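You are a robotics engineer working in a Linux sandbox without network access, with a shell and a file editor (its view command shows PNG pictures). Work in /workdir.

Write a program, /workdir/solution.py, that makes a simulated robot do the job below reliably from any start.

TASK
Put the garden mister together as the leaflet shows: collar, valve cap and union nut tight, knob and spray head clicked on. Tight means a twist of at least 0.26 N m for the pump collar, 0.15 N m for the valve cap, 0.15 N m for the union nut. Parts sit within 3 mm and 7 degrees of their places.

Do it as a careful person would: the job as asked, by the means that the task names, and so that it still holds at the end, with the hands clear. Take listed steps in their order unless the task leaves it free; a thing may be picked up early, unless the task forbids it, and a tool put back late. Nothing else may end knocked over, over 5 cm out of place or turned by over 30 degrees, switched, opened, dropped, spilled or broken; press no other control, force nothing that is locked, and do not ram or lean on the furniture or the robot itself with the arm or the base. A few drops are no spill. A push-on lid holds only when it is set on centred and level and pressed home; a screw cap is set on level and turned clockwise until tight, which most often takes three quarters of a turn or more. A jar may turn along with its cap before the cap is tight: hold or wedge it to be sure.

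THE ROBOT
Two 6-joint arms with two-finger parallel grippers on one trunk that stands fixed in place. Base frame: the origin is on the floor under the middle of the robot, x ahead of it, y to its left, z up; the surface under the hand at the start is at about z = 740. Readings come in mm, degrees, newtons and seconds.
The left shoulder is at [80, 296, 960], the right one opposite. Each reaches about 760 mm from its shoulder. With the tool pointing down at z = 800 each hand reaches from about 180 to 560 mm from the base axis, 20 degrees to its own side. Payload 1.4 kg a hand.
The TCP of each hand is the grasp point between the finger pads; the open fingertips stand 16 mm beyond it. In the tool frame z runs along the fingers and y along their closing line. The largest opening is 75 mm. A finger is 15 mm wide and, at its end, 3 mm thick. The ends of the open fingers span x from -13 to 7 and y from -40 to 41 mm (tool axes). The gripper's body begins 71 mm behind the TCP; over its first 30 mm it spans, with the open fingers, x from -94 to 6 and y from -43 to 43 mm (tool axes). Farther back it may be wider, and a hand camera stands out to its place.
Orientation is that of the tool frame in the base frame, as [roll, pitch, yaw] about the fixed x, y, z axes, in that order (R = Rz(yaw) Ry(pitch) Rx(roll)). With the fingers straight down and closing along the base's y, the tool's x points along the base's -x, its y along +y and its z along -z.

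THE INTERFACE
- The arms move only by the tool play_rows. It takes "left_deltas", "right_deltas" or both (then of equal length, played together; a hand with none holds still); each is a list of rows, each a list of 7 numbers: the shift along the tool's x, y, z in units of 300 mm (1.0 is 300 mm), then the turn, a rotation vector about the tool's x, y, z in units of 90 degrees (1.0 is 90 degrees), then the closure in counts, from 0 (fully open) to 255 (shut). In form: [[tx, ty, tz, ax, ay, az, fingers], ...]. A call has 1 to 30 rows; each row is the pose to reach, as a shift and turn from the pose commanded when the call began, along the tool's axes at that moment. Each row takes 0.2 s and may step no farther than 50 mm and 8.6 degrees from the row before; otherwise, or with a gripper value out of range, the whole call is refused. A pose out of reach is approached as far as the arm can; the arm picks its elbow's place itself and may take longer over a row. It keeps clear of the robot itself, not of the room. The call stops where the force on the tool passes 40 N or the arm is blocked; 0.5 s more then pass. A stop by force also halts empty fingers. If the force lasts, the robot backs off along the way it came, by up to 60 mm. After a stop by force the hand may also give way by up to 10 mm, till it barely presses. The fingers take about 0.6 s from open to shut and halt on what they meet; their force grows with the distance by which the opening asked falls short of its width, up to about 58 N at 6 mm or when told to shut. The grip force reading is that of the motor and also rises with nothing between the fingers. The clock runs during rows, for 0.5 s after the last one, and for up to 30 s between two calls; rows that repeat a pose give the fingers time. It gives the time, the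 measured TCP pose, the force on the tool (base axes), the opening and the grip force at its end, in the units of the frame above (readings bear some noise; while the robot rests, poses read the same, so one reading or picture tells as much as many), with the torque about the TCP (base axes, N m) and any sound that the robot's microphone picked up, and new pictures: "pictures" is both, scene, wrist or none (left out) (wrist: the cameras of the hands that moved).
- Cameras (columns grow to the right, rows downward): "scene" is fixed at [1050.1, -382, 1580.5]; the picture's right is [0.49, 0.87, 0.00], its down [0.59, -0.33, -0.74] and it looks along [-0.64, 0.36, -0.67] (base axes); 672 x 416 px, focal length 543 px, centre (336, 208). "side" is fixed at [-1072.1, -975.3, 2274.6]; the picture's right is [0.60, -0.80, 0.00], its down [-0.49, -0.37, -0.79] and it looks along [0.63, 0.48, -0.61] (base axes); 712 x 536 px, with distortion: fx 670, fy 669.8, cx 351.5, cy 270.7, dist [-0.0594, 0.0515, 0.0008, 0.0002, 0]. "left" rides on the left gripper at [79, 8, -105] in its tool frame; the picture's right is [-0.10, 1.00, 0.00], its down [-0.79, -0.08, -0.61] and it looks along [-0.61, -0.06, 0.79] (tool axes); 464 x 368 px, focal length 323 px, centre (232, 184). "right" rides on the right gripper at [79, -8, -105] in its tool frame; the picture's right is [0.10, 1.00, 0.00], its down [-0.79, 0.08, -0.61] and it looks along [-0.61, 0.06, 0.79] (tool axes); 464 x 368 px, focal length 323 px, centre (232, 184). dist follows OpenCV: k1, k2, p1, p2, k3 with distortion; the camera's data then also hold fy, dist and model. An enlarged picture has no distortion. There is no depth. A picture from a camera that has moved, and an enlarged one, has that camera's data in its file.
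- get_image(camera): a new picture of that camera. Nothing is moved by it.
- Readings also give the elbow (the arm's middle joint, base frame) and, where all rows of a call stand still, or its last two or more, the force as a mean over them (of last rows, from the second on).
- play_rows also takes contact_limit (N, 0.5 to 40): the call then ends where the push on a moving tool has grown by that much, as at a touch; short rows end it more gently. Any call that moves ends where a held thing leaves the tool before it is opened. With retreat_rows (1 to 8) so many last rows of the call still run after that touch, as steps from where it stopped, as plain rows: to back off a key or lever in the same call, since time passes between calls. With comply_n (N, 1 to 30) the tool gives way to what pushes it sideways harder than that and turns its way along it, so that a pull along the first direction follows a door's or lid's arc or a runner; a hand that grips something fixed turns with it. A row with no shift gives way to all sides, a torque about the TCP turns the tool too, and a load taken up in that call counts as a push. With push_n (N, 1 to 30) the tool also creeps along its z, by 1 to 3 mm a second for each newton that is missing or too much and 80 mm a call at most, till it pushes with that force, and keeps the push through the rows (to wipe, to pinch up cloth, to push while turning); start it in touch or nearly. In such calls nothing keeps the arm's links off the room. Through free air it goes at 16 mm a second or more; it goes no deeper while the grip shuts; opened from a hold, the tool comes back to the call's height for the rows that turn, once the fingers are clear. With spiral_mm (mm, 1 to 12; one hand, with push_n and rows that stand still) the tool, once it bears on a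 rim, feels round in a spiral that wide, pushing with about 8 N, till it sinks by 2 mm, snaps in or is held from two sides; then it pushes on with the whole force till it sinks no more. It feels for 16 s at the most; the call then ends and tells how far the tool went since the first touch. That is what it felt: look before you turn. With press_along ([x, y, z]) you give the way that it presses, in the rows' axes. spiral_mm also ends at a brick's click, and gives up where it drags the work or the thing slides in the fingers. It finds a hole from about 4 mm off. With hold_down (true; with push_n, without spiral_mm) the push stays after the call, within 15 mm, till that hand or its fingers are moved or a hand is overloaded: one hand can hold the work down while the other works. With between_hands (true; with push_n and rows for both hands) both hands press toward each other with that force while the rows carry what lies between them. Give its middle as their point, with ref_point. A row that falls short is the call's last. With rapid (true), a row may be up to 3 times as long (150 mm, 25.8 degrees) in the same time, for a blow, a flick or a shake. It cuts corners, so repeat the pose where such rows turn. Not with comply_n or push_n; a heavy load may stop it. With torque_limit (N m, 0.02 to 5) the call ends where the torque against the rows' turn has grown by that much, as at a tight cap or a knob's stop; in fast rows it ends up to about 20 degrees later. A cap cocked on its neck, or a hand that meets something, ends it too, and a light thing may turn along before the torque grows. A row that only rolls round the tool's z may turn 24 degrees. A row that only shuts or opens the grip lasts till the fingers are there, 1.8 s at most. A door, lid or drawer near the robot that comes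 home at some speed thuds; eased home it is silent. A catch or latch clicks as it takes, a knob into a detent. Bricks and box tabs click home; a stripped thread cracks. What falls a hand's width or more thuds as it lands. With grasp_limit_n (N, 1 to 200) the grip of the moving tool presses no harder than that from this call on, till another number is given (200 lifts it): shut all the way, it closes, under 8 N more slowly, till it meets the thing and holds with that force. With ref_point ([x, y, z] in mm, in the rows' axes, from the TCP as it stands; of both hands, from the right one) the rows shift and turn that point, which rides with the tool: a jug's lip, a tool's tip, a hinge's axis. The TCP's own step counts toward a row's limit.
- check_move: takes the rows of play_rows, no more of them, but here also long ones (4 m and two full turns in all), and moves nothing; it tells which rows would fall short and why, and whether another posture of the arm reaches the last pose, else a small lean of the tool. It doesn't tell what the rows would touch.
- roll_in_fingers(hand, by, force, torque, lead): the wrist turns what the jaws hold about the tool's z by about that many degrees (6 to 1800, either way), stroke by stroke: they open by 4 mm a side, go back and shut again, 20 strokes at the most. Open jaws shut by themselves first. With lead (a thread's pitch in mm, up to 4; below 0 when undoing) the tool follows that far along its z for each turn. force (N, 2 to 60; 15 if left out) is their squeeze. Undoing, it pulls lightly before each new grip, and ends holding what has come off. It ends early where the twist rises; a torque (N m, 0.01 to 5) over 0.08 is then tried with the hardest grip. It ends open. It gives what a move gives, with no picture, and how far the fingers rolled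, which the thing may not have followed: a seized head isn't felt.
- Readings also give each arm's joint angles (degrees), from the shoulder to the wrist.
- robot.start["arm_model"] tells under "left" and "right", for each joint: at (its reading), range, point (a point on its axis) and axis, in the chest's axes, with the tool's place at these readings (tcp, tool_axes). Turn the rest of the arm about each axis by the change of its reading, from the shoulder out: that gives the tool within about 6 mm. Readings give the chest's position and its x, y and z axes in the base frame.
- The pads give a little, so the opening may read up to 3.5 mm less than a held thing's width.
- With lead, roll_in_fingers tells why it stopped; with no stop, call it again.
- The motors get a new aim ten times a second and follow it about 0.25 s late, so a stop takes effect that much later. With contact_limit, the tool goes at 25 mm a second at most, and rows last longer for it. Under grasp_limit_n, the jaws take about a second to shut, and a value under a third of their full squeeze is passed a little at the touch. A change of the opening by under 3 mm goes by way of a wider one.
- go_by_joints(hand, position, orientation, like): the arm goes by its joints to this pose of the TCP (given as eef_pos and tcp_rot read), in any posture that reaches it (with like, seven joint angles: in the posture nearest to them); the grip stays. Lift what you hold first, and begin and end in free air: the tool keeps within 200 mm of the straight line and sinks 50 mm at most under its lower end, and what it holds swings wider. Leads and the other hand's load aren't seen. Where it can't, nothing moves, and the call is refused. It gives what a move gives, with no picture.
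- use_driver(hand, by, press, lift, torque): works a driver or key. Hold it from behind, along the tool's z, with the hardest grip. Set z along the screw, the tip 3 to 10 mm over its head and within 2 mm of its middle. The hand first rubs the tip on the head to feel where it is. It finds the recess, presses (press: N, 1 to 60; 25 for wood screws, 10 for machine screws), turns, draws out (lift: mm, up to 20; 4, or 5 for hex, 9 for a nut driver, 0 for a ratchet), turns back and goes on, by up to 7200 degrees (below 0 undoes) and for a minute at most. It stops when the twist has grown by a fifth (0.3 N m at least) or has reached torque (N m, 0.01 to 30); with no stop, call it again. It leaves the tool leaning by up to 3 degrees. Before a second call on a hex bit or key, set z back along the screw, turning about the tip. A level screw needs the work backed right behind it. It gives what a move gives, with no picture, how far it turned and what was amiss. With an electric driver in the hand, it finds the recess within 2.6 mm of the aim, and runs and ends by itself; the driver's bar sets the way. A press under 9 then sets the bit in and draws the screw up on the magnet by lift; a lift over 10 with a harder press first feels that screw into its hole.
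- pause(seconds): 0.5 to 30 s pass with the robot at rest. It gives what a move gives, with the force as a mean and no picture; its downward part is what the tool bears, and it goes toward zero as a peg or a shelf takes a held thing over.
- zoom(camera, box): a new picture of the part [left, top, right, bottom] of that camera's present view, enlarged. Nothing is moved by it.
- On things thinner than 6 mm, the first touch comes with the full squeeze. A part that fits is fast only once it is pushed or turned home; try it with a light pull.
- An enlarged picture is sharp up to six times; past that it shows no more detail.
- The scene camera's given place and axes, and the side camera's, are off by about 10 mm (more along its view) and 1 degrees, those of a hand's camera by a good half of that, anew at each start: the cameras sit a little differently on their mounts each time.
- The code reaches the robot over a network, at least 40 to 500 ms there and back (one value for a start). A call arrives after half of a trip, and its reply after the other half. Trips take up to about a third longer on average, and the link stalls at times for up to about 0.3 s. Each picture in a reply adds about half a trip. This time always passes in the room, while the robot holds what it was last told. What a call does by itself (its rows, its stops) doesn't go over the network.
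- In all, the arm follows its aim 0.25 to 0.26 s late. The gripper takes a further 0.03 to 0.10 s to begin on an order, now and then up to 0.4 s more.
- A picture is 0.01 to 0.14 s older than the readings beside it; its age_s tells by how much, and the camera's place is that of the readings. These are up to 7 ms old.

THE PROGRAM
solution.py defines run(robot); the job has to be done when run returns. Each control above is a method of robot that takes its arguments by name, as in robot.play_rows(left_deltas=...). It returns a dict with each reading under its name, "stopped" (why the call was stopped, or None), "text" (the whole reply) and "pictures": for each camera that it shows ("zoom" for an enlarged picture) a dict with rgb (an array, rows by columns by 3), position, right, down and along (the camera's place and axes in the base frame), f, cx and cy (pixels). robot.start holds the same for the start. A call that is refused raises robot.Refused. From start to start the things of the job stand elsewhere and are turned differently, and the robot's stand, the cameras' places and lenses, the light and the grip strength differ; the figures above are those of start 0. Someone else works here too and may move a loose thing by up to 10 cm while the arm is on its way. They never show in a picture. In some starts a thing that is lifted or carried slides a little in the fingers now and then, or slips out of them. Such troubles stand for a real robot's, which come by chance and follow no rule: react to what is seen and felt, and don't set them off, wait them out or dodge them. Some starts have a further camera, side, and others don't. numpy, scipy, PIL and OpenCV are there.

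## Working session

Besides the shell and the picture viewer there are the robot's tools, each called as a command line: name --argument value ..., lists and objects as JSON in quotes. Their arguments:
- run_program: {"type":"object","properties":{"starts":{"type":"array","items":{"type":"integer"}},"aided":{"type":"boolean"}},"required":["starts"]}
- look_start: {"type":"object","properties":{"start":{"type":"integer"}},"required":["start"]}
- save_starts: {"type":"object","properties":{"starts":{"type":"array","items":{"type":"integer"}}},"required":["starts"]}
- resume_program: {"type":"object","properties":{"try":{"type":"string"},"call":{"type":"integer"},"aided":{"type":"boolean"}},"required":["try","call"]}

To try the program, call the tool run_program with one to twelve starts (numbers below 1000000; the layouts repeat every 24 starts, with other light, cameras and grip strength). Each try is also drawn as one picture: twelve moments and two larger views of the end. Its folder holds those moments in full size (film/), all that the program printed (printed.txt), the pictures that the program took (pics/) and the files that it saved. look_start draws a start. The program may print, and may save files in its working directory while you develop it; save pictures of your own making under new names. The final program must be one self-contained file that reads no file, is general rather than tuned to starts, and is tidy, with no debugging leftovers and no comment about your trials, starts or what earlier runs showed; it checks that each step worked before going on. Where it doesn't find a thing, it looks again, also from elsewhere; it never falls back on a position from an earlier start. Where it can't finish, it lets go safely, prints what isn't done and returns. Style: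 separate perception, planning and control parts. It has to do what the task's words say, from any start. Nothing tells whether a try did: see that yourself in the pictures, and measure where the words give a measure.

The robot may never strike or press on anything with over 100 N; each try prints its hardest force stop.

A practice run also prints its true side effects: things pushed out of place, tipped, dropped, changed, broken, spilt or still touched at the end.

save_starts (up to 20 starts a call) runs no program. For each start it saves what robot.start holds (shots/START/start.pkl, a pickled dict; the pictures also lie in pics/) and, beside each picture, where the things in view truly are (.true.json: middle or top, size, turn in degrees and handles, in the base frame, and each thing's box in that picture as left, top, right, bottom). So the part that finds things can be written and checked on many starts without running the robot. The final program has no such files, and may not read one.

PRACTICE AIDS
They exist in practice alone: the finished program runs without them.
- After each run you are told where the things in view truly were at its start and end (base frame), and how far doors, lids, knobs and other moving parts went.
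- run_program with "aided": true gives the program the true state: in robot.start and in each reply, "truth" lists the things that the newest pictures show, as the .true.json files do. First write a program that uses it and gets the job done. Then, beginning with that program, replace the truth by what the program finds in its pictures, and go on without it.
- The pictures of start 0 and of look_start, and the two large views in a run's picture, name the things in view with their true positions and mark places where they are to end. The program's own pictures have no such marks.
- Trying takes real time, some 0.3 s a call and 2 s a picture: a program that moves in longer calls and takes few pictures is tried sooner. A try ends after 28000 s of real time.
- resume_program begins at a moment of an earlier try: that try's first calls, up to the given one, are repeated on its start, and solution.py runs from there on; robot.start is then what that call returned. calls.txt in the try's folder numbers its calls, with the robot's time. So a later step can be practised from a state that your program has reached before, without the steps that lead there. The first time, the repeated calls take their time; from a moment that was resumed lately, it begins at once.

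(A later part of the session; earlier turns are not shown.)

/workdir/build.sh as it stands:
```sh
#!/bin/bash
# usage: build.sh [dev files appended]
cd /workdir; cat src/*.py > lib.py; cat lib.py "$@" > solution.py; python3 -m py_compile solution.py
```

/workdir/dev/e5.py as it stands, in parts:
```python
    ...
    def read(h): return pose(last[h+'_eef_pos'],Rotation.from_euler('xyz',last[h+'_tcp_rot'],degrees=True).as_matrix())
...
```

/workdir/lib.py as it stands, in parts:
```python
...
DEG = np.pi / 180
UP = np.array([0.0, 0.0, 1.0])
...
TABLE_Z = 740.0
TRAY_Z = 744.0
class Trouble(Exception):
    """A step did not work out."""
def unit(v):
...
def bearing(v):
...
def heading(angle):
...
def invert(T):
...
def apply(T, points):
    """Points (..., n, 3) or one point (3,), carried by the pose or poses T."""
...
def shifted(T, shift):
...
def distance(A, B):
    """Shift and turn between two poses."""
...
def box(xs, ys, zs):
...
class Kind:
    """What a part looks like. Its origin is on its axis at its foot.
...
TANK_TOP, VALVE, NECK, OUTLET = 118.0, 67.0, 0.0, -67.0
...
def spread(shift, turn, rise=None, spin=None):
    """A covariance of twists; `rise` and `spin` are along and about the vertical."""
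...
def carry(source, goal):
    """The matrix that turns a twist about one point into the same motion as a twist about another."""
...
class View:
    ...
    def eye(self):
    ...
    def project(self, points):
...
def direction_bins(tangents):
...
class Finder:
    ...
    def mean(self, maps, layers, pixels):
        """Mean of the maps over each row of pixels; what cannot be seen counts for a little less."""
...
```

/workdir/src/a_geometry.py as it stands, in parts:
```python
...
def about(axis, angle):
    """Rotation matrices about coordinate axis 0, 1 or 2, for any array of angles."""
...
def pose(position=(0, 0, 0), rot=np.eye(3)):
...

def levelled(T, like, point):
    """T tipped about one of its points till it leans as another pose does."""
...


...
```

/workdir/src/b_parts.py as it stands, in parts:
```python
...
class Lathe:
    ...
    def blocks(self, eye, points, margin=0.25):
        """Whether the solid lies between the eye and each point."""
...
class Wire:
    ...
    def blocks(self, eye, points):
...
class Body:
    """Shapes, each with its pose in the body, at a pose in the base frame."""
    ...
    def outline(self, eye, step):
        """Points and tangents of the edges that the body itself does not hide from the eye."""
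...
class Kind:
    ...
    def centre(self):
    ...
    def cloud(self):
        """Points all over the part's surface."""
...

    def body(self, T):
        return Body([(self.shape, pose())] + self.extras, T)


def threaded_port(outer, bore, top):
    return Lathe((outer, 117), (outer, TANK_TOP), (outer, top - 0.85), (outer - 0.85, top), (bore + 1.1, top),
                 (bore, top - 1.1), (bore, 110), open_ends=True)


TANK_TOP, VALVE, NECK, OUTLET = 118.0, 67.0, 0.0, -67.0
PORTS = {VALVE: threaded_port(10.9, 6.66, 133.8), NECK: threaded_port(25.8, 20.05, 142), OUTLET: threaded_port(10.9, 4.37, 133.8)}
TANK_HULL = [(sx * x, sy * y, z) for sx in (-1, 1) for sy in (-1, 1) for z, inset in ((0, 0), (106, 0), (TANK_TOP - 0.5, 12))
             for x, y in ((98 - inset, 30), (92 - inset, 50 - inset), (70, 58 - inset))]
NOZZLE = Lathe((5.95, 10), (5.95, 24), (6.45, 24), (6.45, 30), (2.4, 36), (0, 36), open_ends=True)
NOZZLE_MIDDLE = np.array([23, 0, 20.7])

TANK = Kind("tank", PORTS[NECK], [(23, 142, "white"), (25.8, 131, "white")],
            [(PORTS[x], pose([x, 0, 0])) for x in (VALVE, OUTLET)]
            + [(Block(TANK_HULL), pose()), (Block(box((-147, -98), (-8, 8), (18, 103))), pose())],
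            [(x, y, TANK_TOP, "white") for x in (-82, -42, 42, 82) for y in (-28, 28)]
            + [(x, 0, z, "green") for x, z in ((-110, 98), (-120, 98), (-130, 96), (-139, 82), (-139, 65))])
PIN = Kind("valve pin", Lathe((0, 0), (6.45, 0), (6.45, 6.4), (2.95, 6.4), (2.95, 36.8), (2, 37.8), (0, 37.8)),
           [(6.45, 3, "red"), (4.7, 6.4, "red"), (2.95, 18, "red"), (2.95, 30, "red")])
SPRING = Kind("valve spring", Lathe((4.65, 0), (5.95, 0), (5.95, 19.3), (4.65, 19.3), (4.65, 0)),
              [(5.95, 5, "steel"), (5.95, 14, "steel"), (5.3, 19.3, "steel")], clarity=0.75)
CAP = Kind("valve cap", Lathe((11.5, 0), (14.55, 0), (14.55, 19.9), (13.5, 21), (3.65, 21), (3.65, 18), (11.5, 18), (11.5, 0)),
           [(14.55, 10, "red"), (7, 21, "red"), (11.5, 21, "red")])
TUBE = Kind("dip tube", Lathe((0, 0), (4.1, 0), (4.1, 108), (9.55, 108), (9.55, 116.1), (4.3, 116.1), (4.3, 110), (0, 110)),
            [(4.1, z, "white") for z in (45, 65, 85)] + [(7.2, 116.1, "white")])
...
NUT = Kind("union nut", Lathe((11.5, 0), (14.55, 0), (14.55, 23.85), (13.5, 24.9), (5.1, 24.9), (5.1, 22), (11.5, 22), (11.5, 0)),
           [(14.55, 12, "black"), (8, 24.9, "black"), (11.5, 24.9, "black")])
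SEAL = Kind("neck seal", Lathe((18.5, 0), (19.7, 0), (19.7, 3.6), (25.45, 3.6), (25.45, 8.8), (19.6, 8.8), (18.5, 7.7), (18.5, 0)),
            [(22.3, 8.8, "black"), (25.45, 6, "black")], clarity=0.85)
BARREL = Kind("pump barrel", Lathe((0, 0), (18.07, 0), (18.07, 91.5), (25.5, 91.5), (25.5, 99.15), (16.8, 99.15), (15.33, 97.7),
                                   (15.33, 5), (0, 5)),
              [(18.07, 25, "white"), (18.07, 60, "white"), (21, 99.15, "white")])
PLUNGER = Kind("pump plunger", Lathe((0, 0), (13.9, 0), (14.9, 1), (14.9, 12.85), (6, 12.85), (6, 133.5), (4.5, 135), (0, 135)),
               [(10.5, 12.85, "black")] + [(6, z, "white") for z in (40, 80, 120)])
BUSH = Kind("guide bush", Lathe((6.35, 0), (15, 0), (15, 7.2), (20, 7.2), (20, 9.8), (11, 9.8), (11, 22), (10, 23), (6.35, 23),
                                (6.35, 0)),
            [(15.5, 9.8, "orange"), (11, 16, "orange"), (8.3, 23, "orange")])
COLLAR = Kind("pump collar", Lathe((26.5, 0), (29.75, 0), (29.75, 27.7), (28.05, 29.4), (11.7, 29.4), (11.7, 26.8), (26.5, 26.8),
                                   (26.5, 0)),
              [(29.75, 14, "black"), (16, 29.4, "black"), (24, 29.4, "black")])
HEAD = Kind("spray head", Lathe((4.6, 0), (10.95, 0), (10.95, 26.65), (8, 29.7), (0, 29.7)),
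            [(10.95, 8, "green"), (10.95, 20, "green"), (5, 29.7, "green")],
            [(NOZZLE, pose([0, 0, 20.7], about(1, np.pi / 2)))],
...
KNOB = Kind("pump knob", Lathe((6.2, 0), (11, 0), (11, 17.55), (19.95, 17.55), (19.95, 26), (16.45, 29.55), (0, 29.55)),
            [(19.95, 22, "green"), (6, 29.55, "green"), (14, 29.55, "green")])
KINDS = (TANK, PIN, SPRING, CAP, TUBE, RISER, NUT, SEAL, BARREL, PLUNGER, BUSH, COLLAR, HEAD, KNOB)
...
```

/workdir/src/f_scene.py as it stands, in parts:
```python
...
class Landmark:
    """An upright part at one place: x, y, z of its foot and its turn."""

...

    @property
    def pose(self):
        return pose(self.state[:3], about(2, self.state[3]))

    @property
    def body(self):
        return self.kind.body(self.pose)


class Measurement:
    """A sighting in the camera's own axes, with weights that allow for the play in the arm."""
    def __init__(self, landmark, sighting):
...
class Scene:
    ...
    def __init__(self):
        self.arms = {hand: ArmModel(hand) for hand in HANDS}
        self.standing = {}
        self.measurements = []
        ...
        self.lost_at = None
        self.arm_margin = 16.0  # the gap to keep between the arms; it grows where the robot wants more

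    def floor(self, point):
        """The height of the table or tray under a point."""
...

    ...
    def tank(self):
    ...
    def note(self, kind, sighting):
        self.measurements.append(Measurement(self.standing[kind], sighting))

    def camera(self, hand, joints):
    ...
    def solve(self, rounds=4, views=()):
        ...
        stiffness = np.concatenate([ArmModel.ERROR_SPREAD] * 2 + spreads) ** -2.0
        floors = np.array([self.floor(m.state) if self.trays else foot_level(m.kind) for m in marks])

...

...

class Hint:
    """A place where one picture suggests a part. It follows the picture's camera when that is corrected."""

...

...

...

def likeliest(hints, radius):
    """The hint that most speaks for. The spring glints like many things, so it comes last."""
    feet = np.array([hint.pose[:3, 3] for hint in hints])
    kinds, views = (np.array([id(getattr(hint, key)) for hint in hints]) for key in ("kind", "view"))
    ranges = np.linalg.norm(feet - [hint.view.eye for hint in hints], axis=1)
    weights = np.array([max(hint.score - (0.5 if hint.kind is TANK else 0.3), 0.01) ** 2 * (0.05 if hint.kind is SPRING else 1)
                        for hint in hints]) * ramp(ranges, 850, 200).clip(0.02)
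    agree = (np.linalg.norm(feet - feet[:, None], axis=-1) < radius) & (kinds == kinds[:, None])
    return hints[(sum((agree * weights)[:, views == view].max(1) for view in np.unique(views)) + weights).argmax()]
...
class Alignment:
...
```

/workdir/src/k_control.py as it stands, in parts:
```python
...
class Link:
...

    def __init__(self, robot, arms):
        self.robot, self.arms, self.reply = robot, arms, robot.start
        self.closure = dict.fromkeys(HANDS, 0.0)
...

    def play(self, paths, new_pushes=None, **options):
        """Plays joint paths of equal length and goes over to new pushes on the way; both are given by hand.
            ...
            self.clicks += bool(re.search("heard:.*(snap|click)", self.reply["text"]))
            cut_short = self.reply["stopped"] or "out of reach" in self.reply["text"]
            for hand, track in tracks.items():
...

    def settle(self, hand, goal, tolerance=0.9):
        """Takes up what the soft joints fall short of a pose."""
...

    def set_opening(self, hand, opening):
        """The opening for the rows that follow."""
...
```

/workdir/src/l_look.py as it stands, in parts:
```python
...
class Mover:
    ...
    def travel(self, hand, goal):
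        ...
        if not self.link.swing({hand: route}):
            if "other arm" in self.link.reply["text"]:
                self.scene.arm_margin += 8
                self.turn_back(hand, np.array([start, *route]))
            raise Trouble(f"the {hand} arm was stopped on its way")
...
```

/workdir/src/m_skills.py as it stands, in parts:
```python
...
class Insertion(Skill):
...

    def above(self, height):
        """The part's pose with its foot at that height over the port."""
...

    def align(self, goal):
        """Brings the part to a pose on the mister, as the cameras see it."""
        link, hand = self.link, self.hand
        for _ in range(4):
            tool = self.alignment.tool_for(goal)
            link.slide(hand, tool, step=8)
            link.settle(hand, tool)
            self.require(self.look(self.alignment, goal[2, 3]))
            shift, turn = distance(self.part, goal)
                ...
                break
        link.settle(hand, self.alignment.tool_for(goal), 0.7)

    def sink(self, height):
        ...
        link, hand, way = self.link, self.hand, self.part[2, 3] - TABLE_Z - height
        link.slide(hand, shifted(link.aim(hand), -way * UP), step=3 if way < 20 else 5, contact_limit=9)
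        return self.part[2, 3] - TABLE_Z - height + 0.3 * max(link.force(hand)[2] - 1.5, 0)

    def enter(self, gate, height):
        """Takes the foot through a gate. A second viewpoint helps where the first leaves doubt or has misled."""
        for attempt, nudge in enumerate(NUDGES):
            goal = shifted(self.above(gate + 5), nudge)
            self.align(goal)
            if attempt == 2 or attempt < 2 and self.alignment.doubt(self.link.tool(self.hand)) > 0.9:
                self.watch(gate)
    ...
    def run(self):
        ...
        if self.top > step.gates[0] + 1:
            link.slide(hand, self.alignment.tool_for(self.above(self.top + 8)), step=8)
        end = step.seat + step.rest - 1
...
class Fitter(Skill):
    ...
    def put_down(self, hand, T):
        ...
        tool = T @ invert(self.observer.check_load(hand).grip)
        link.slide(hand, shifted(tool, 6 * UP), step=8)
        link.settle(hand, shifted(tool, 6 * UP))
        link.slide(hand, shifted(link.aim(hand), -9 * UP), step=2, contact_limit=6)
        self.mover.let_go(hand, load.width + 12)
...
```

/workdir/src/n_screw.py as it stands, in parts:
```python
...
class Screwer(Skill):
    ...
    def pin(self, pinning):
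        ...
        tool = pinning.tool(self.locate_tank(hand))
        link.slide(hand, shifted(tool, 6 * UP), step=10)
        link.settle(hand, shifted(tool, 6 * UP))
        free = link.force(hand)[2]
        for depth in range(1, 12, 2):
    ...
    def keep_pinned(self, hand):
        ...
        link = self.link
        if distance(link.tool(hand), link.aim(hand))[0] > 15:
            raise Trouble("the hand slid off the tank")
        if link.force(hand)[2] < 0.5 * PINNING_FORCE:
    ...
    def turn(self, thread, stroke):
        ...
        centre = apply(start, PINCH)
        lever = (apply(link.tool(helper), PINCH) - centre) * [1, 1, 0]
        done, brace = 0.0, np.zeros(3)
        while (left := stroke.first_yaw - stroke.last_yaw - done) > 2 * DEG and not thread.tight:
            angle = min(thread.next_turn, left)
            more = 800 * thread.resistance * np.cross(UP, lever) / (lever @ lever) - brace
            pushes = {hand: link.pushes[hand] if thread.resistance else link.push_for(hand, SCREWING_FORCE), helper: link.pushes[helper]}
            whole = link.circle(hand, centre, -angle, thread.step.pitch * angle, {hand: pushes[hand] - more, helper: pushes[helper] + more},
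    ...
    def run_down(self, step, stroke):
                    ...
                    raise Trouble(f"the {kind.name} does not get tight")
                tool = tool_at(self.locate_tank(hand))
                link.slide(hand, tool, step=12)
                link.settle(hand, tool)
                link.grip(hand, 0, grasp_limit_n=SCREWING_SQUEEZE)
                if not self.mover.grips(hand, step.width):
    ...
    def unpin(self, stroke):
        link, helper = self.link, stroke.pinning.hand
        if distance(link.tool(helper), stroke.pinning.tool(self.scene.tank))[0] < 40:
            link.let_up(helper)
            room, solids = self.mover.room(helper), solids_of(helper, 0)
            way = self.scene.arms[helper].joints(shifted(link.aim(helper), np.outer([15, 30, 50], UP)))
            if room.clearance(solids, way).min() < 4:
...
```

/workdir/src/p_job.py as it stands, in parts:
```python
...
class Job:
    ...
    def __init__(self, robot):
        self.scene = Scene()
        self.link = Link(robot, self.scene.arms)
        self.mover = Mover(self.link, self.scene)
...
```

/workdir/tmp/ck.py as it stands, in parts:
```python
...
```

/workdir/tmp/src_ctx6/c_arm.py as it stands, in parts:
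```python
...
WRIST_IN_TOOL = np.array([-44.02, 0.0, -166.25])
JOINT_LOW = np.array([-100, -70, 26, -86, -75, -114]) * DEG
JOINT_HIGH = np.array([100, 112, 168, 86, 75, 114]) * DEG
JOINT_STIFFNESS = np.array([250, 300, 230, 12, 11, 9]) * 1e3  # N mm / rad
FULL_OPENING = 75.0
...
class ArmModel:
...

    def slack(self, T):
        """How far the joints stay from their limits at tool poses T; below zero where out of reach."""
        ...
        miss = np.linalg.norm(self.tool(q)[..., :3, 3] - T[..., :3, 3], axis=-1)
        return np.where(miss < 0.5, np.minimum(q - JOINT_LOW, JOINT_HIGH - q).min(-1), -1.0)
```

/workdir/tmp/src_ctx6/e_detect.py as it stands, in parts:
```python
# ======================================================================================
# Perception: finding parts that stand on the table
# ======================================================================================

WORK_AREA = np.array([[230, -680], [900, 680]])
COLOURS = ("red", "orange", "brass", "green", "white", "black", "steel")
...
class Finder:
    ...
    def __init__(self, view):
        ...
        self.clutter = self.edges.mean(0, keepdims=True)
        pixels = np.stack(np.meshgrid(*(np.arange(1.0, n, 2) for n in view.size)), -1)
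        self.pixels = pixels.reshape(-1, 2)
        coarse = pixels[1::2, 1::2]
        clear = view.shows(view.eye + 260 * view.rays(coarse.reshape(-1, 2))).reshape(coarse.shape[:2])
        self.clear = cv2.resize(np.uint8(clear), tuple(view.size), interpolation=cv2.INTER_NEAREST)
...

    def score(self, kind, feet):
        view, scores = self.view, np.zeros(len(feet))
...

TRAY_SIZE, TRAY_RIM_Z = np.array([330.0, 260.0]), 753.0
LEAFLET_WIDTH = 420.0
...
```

```bash
cd /workdir; cp -r src tmp/src_ctx7; python3 - <<'E'
import re
def sub(f,a,b,n=1):
    s=open(f).read(); assert s.count(a)>=1,(f,a); assert n==0 or s.count(a)==n,(f,a,s.count(a)); open(f,'w').write(s.replace(a,b))
# ---- arm: elbow bound
sub('src/c_arm.py','JOINT_LOW = np.array([-100, -70, 26,','JOINT_LOW = np.array([-100, -70, 35,')
sub('src/c_arm.py','JOINT_STIFFNESS =','STRETCH = np.array([0, 0, 9, 0, 0, 0]) * DEG  # a straighter elbow upsets the force reading, so it is kept for far parts\nJOINT_STIFFNESS =')
sub('src/c_arm.py','def slack(self, T):','def slack(self, T, stretch=False):')
sub('src/c_arm.py','np.minimum(q - JOINT_LOW, JOINT_HIGH - q)','np.minimum(q - JOINT_LOW + stretch * STRETCH, JOINT_HIGH - q)')
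# ---- link
sub('src/k_control.py','''    def __init__(self, robot, arms):
        self.robot, self.arms, self.reply = robot, arms, robot.start''','''    def __init__(self, robot, scene):
        self.robot, self.scene, self.arms, self.reply = robot, scene, scene.arms, robot.start''')
sub('src/p_job.py','Link(robot, self.scene.arms)','Link(robot, self.scene)')
sub('src/k_control.py','''    def play(self, paths,''','''    @property
    def crowded(self):
        """Whether the last move ended because the robot found the arms too near each other."""
        return "other arm" in self.reply["text"]

    def play(self, paths,''')
sub('src/k_control.py','''            cut_short = self''','''            self.scene.arm_margin += 8 * self.crowded
            cut_short = self''')
s=open('src/k_control.py').read()
a=s.index('    def settle(self'); b=s.index('    def set_opening')
s=s[:a]+'''    def reach(self, hand, goal, step=15.0, tolerance=0.9, corrections=3):
        """Slides to a pose in free air and takes up what the soft joints fall short of it."""
        for correction in range(corrections + 1):
            shift, turn = distance(self.tool(hand), goal)
            if shift + 60 * turn < tolerance:
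                break
            if correction:
                self.aims[hand] = self.joints(hand)
            if not self.slide(hand, goal, step):
                raise Trouble(f"the {hand} arm was stopped")

'''+s[b:]
open('src/k_control.py','w').write(s)
sub('src/l_look.py','''            if "other arm" in self.link.reply["text"]:
                self.scene.arm_margin += 8
''','''            if self.link.crowded:
''')
sub('src/f_scene.py','self.arm_margin = 16.0','self.arm_margin = 26.0')
# ---- insertion
sub('src/m_skills.py','''    def align(self, goal):
        """Brings the part to a pose on the mister, as the cameras see it."""
        link, hand = self.link, self.hand
        for _ in range(4):
            tool = self.alignment.tool_for(goal)
            link.slide(hand, tool, step=8)
            link.settle(hand, tool)
''','''    def hover(self, gate, nudge):
        """Brings the part over a gate, as the cameras see it, and the higher the less sure they are."""
        link, hand = self.link, self.hand
        goal = shifted(self.above(gate + np.clip(3 + 2.5 * self.doubt, 5, 14)), nudge)
        for _ in range(4):
            link.reach(hand, self.alignment.tool_for(goal), step=8)
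''')
sub('src/m_skills.py','link.settle(hand, self.alignment.tool_for(goal), 0.7)','link.reach(hand, self.alignment.tool_for(goal), tolerance=0.7)')
sub('src/m_skills.py','''    def above(self, height):''','''    @property
    def doubt(self):
        return self.alignment.doubt(self.link.tool(self.hand))

    def above(self, height):''')
sub('src/m_skills.py','''            goal = shifted(self.above(gate + 5), nudge)
            self.align(goal)
            if attempt == 2 or attempt < 2 and self.alignment.doubt(self.link.tool(self.hand)) > 0.9:''','''            self.hover(gate, nudge)
            if attempt == 2 or attempt < 2 and self.doubt > 0.9:''')
sub('src/m_skills.py','''                self.align(goal)
''','''                self.hover(gate, nudge)
''')
sub('src/m_skills.py','''contact_limit=9)
''','''contact_limit=9)
        if link.crowded:
            raise Trouble("the watching arm is in the way")
''')
sub('src/m_skills.py','link.slide(hand, self.alignment.tool_for(self.above(self.top + 8)), step=8)','link.reach(hand, self.alignment.tool_for(self.above(self.top + 8)), step=8, corrections=0)')
sub('src/m_skills.py','''        link.slide(hand, shifted(tool, 6 * UP), step=8)
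        link.settle(hand, shifted(tool, 6 * UP))
''','''        link.reach(hand, shifted(tool, 6 * UP), step=8)
''')
# ---- screwing
sub('src/n_screw.py','''        link.slide(hand, shifted(tool, 6 * UP), step=10)
        link.settle(hand, shifted(tool, 6 * UP))
''','''        link.reach(hand, shifted(tool, 6 * UP), step=10)
''')
sub('src/n_screw.py','''        if distance(link.tool(hand), link.aim(hand))[0] > 15:
''','''        drift = link.tool(hand)[:3, 3] - link.aim(hand)[:3, 3]
        if drift[2] < -7 or np.linalg.norm(drift) > 30:
''')
sub('src/n_screw.py','''        lever = (apply(link.tool(helper), PINCH) - centre) * [1, 1, 0]
        done, brace = 0.0, np.zeros(3)
''','''        lever = (apply(link.tool(helper), PINCH) - centre) * [1, 1, 0]
        across, done, extra, brace = unit(np.cross(UP, lever)), 0.0, 0.0, np.zeros(3)
''')
sub('src/n_screw.py','''            more = 800 * thread.resistance * np.cross(UP, lever) / (lever @ lever) - brace
''','''            swerve = (apply(link.tool(helper), PINCH) - apply(link.tool(hand), PINCH)) @ across
            extra = np.clip(extra - 0.08 * swerve, -1, 3) if thread.resistance else 0.0
            more = (900 * thread.resistance / np.linalg.norm(lever) + extra) * across - brace
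''')
sub('src/n_screw.py','''                tool = tool_at(self.locate_tank(hand))
                link.slide(hand, tool, step=12)
                link.settle(hand, tool)
''','''                link.reach(hand, tool_at(self.locate_tank(hand)), step=12)
''')
sub('src/n_screw.py','''        if distance(link.tool(helper), stroke.pinning.tool(self.scene.tank))[0] < 40:
            link.let_up(helper)
''','''        link.let_up(helper)
        if link.tool(helper)[2, 3] < TABLE_Z + TANK_TOP + 40:
''')
E
grep -n "settle" src/*.py
```

```text
src/m_skills.py:156:        link.settle(hand, T @ taking.tool)
```

```bash
cd /workdir; cat > tmp/ed.py <<'E'
def sub(f,a,b,n=1):
    f='/workdir/'+f; s=open(f).read(); assert s.count(a)>=1,(f,a); assert n==0 or s.count(a)==n,(f,a,s.count(a)); open(f,'w').write(s.replace(a,b))
def span(f,a,b,new):
    """replace from marker a up to (not including) marker b; b None = end"""
    f='/workdir/'+f; s=open(f).read(); assert s.count(a)==1,(f,a,s.count(a)); i=s.index(a); j=len(s) if b is None else s.index(b,i+1); open(f,'w').write(s[:i]+new+s[j:])
E
cd tmp; python3 - <<'E'
from ed import *
sub('src/a_geometry.py','def levelled(T, like, point):','''def tilt_of(T):
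    return np.arccos(np.clip(T[2, 2], -1, 1))


def stands(T):
    return tilt_of(T) < 12 * DEG


def levelled(T, like, point):''')
sub('src/b_parts.py','''    def body(self, T):
        return Body([(self.shape, pose())] + self.extras, T)
''','''    def body(self, T):
        return Body([(self.shape, pose())] + self.extras, T)

    def clearing(self, tilt, height):
        """How far above the floor the point of the axis at some height is when the part is tilted."""
        radii, heights = np.vstack([self.shape.profile, [0, 0]]).T
        return (radii * abs(np.sin(tilt)) - (heights - height) * np.cos(tilt)).max()

    def tilted(self, tilt, spin=0.0):
        """The part's pose when it touches the floor with its middle over the origin."""
        return pose(self.clearing(tilt, self.centre[2]) * UP, about(1, tilt) @ about(2, spin)) @ pose(-self.centre)

    @lru_cache(maxsize=None)
    def settles(self, tilt_deg):
        """The tilt, in whole degrees, at which the part comes to rest when it is let go at another."""
        tilt_deg, balance = min(abs(tilt_deg), 360 - abs(tilt_deg)), self.cloud[:, 2].mean()
        lowest = min((tilt_deg, tilt_deg - 1, tilt_deg + 1), key=lambda tilt: self.clearing(tilt * DEG, balance))
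        return tilt_deg if lowest == tilt_deg else self.settles(lowest)

    def surely_settles(self, tilt_deg):
        return self.settles(tilt_deg - 9) == self.settles(tilt_deg + 9)

    @cached_property
    def rests(self):
        """The tilts, in whole degrees, at which the part may be found after a fall. The spring is alike at both ends."""
        rests = {0} | {self.settles(tilt) for tilt in range(181) if self.surely_settles(tilt)}
        return [0] if self is TANK else sorted(rests - {180} if self is SPRING else rests)
''')
for a,b in [('[(6.45, 3, "red"), (4.7, 6.4, "red"),','[(6.45, 3, "red"), (3.5, 0, "red"), (4.7, 6.4, "red"),'),
 ('(5.3, 19.3, "steel")]','(5.3, 19.3, "steel"), (5.3, 0, "steel")]'),
 ('(11.5, 21, "red")]','(11.5, 21, "red"), (13, 0, "red"), (8, 18, "red")]'),
 ('(11.5, 24.9, "black")]','(11.5, 24.9, "black"), (13, 0, "black"), (8, 22, "black")]'),
 ('(25.45, 6, "black")]','(25.45, 6, "black"), (23, 3.6, "black")]'),
 ('(21, 99.15, "white")]','(21, 99.15, "white"), (10, 0, "white")]'),
 ('[(10.5, 12.85, "black")] + [(6, z, "white") for z in (40, 80, 120)]','[(10.5, 12.85, "black"), (9, 0, "black")] + [(6, z, "white") for z in (40, 80, 120)]'),
 ('(8.3, 23, "orange")]','(8.3, 23, "orange"), (11, 0, "orange"), (18, 7.2, "orange")]'),
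 ('(24, 29.4, "black")]','(24, 29.4, "black"), (28, 0, "black"), (19, 26.8, "black")]'),
 ('(5, 29.7, "green")]','(5, 29.7, "green"), (8, 0, "green")]'),
 ('(14, 29.55, "green")]','(14, 29.55, "green"), (8.6, 0, "green"), (16, 17.55, "green")]')]: sub('src/b_parts.py',a,b)
E
cd ..; ./build.sh; cd tmp; python3 -c "
from ck import *
for k in KINDS[1:]: print(k.name, round(k.cloud[:,2].mean(),1), k.rests, [(t,k.settles(t)) for t in range(1,181) if k.settles(t)!=k.settles(t-1)])"
```

```text
valve pin 15.5 [0, 96, 180] [(23, 96), (175, 180)]
valve spring 9.9 [0, 90] [(32, 90), (148, 180)]
valve cap 12.1 [0, 90, 180] [(51, 90), (119, 180)]
dip tube 71.5 [0, 87, 180] [(4, 87), (168, 180)]
riser pipe 30.5 [0, 94, 180] [(7, 94), (176, 180)]
union nut 14.9 [0, 90, 180] [(45, 90), (122, 180)]
neck seal 5.0 [0, 180] [(87, 90), (99, 180)]
pump barrel 52.6 [0, 85, 180] [(19, 85), (152, 180)]
pump plunger 49.0 [0, 94, 180] [(16, 94), (178, 180)]
guide bush 9.5 [0, 127, 180] [(84, 90), (91, 127), (144, 180)]
pump collar 18.0 [0, 90, 180] [(59, 90), (109, 180)]
spray head 16.1 [0, 90, 180] [(35, 90), (150, 180)]
pump knob 18.3 [0, 63, 90, 180] [(32, 63), (88, 90), (112, 180)]
```

```bash
cd /workdir/tmp; python3 - <<'E'
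from ed import *
sub('src/b_parts.py','return self.settles(tilt_deg - 9) == self.settles(tilt_deg + 9)','return self.settles(tilt_deg - 9) == self.settles(tilt_deg) == self.settles(tilt_deg + 9)')
# ---------------- detection
sub('src/e_detect.py','# Perception: finding parts that stand on the table','# Perception: finding loose parts')
span('src/e_detect.py','    def score(self, kind, feet):','TRAY_SIZE, TRAY_RIM_Z','''    def facing(self, kind, middles, axis):
        """Poses of a part with its middle at some points, its axis along a direction and its x towards the camera."""
        aside = unit(np.cross(axis, self.view.eye - middles))
        return pose(middles - kind.centre[2] * axis, np.stack(np.broadcast_arrays(np.cross(aside, axis), aside, axis), -1))

    def score(self, kind, middles, axis):
        view, scores, poses = self.view, np.zeros(len(middles)), self.facing(kind, middles, axis)
        elevations = np.rint(np.arcsin(unit(view.eye - middles) @ axis) / DEG / 8).astype(int) * 8
        for elevation in np.unique(elevations):
            points, tangents, spots, colours, around = template(kind, elevation)
            group = np.flatnonzero(elevations == elevation)
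            colour = self.mean(self.colours, colours, view.project(apply(poses[group], spots)))
            group, colour = group[colour > 0.3], colour[colour > 0.3]
            pixels, ahead = (view.project(apply(poses[group], p)) for p in (points, points + tangents))
            edges = self.mean(self.edges, direction_bins(ahead - pixels), pixels)
            pixels = view.project(apply(poses[group], around))
            if kind.colours[0][2] != "white":
                colour -= 0.6 * self.mean(self.colours, colours[0], pixels)
            scores[group] = np.sqrt(np.maximum(colour, 0)) * (edges - 0.5 * self.mean(self.clutter, 0, pixels))
        return scores

    def best_turn(self, kind, T):
        """The pose and score of a part that is not round, turned about its axis so that its extras and marks fit best."""
        view = self.view
        poses = T @ pose(rot=about(2, np.arange(0, 360, 3) * DEG))
        spots = np.array([m[:3] for m in kind.marks], float)
        colours = np.array([COLOURS.index(m[3]) for m in kind.marks])
        scores = sum(self.mean(self.colours, c, view.project(apply(poses, spots[colours == c])))
                     for c in np.unique(colours)) / 4
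        for i in np.flatnonzero(scores > 0.5 * scores.max()):
            points, tangents = Body(kind.extras, poses[i]).outline(view.eye, 5)
            pixels = view.project(points)
            scores[i] += self.mean(self.edges, direction_bins(view.project(points + tangents) - pixels), pixels)
        return poses[scores.argmax()], scores.max()

    def find(self, kind, near=None, within=np.inf, count=3, tilt=0.0, floor=None):
        """The best places as (score, pose) for a part that rests on a floor at some tilt."""
        view, lies = self.view, 0 < tilt < np.pi
        rays = view.rays(np.stack(np.meshgrid(*(np.arange(1.0, n, 2 + lies) for n in view.size)), -1).reshape(-1, 2))
        height = (floor or foot_level(kind)) + kind.clearing(tilt, kind.centre[2])
        depth = (height - view.eye[2]) / np.minimum(rays[:, 2], -1e-3)
        middles = view.eye + depth[:, None] * rays
        keep = (depth > 60) & (depth < 650) & ((middles[:, :2] > WORK_AREA[0]) & (middles[:, :2] < WORK_AREA[1])).all(1)
        if near is not None:
            keep &= np.linalg.norm(middles[:, :2] - near[:2], axis=1) < within
        yaws = np.arange(0, 2 * np.pi, 5 / max(kind.centre[2], kind.radius)) if lies else np.zeros(1)
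        middles, axes, found = middles[keep], np.sin(tilt) * heading(yaws) + np.cos(tilt) * UP, []
        scores = np.array([self.score(kind, middles, axis) for axis in axes])
        while len(found) < count and (score := scores.max(initial=0)) > 0.2:
            axis, middle = (options[i] for options, i in zip((axes, middles), np.argwhere(scores == score)[0]))
            T = self.facing(kind, middle, axis)
            T, turn_score = self.best_turn(kind, T) if kind.marks else (T, score)
            found.append((np.sqrt(score * turn_score), T))
            scores[:, np.linalg.norm(middles - middle, axis=1) < 2 * kind.radius] = 0
        return sorted(found, key=lambda f: -f[0])


''')
sub('src/e_detect.py','''        pixels = np.stack(np.meshgrid(*(np.arange(1.0, n, 2) for n in view.size)), -1)
        self.pixels = pixels.reshape(-1, 2)
        coarse = pixels[1::2, 1::2]
''','''        coarse = np.stack(np.meshgrid(*(np.arange(3.0, n, 4) for n in view.size)), -1)
''')
sub('src/e_detect.py','WORK_AREA = np.array([[230, -680], [900, 680]])','WORK_AREA = np.array([[230, -720], [900, 720]])')
# ---------------- scene
span('src/f_scene.py','    """An upright part at one place','    @property\n    def body','''    """A loose part at one place: x, y, z of its foot and its turn, and its attitude if it has fallen over."""

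    kind: Kind
    state: np.ndarray
    attitude: np.ndarray

    @property
    def pose(self):
        return pose(self.state[:3], about(2, self.state[3]) @ self.attitude)

''')
sub('src/f_scene.py','''    @property
    def body(self):
        return self.kind.body(self.pose)
''','')
span('src/f_scene.py','    def floor(self, point):','    @property\n    def tank','''    def tray_level(self, point):
        return TRAY_Z if any((abs(apply(invert(T), point[:3])[:2]) < TRAY_SIZE / 2).all() for T in self.trays) else TABLE_Z

    def floor(self, point):
        """The height of the tank, tray or table under a point."""
        on_tank = point[2] > TABLE_Z + TANK_TOP / 2 and (abs(apply(invert(self.tank), point)[:2]) < [100, 60]).all()
        return TABLE_Z + TANK_TOP if on_tank else self.tray_level(point)

    def overhang(self, points):
        """How far points lie outside of what is sure to be table: it reaches at least from tray to tray."""
        corners = np.concatenate([apply(T, box(*np.outer(TRAY_SIZE, [-0.5, 0.5]), [0])) for T in self.trays])
        sides = ConvexHull(corners[:, :2]).equations
        return (points[..., :2] @ sides[:, :2].T + sides[:, 2]).max(-1)

    def place(self, kind, T):
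        turn = bearing(T[:3, 0]) if kind.marks else 0
        self.loose[kind] = Landmark(kind, np.append(T[:3, 3], turn), np.eye(3) if stands(T) else about(2, -turn) @ T[:3, :3])

''')
sub('src/f_scene.py','''        self.measurements.append(Measurement(self.standing[kind], sighting))''','''        """Keeps the sighting of a part that stands on the table."""
        mark = self.loose[kind]
        if stands(mark.pose) and mark.state[2] < TRAY_Z + 15:
            self.measurements.append(Measurement(mark, sighting))''')
sub('src/f_scene.py','self.floor(m.state) if self.trays','self.tray_level(m.state) if self.trays')
span('src/f_scene.py','class Hint:','def likeliest','''def resting_prior(kind, T, shift):
    """The covariance of a pose on a floor. A fallen part may have rolled, or lean on something."""
    if stands(T):
        return spread(shift, 0.5 * DEG, 1.2, 1.2 * shift * DEG if kind.marks else 1e-3)
    lever = carry(apply(T, kind.centre), T[:3, 3])
    return lever @ spread(shift, min(shift, 3) * DEG, 1.8, 1.2 * shift * DEG) @ lever.T


class Hint:
    """A place where one picture suggests a part. It follows the picture's camera when that is corrected."""

    def __init__(self, kind, score, view, T):
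        self.kind, self.score, self.view, self.first_pose, self.local = kind, score, view, T, invert(view.camera) @ T
        self.floor = T[2, 3] - kind.clearing(tilt_of(T), 0)

    @property
    def middle(self):
        ray = self.view.camera[:3, :3] @ apply(self.local, self.kind.centre)
        return self.view.eye + ray * (apply(self.first_pose, self.kind.centre) - self.view.eye)[2] / ray[2]

    @property
    def pose(self):
        T = levelled(self.view.camera @ self.local, self.first_pose, self.kind.centre)
        return shifted(T, self.middle - apply(T, self.kind.centre))


def hints_in(finder, kinds, tank=None):
    """Hints of parts that stand on the table. Given the tank's pose, also of fallen ones, there and on the tank."""
    places = [{}] if tank is None else [{}, dict(near=tank[:3, 3], within=95, floor=TABLE_Z + TANK_TOP)]
    return [Hint(kind, score, finder.view, T) for kind in kinds for tilt in (kind.rests if tank is not None else [0])
            for place in places for score, T in finder.find(kind, tilt=tilt * DEG, **place) if score > 0.3]


def unexplained(hints, body, cloud=np.zeros((0, 3))):
    """The hints that neither lie behind a body nor within the footprint of its points."""
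    return [hint for hint in hints if not body.blocks(hint.view.eye, hint.middle[None])[0]
            and (np.linalg.norm((cloud[cloud[:, 2] > hint.floor + 3] - hint.middle)[:, :2], axis=1) > 7).all()]


''')
sub('src/f_scene.py','''    feet = np.array([hint.pose[:3, 3] for hint in hints])''','''    middles = np.array([hint.middle for hint in hints])''')
sub('src/f_scene.py','np.linalg.norm(feet - [hint','np.linalg.norm(middles - [hint')
sub('src/f_scene.py','np.linalg.norm(feet - feet[:, None]','np.linalg.norm(middles - middles[:, None]')
import glob
for f in glob.glob('/workdir/src/*.py')+['/workdir/dev/h.py','/workdir/tmp/t22.py','/workdir/tmp/t11.py']:
    s=open(f).read(); open(f,'w').write(s.replace('.standing','.loose'))
E
grep -n "standing\|on_the_table\|\.floor(" /workdir/src/*.py; grep -n "mark.body\|\]\.body\b" /workdir/src/*.py
```

```text
/workdir/src/d_vision.py:157:    while np.prod(2 * np.floor(3 * sizes / step) + 1) > 12000:
/workdir/src/d_vision.py:159:    axes = [np.arange(-np.floor(3 * s / step), np.floor(3 * s / step) + 1) * step / max(s, 1e-6) for s in sizes]
/workdir/src/i_carry.py:88:        paths[apply(tools, solids.corners[:16])[..., 2].min(-1) < self.scene.floor(T[:3, 3]) + 1] = pose()
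/workdir/src/i_carry.py:142:        spots = PUTTING_SPOTS[self.scene.on_the_table(PUTTING_SPOTS, 15 + self.kind.radius)]
/workdir/src/i_carry.py:143:        spots = spots + np.outer([self.scene.floor(spot) for spot in spots], UP)
```

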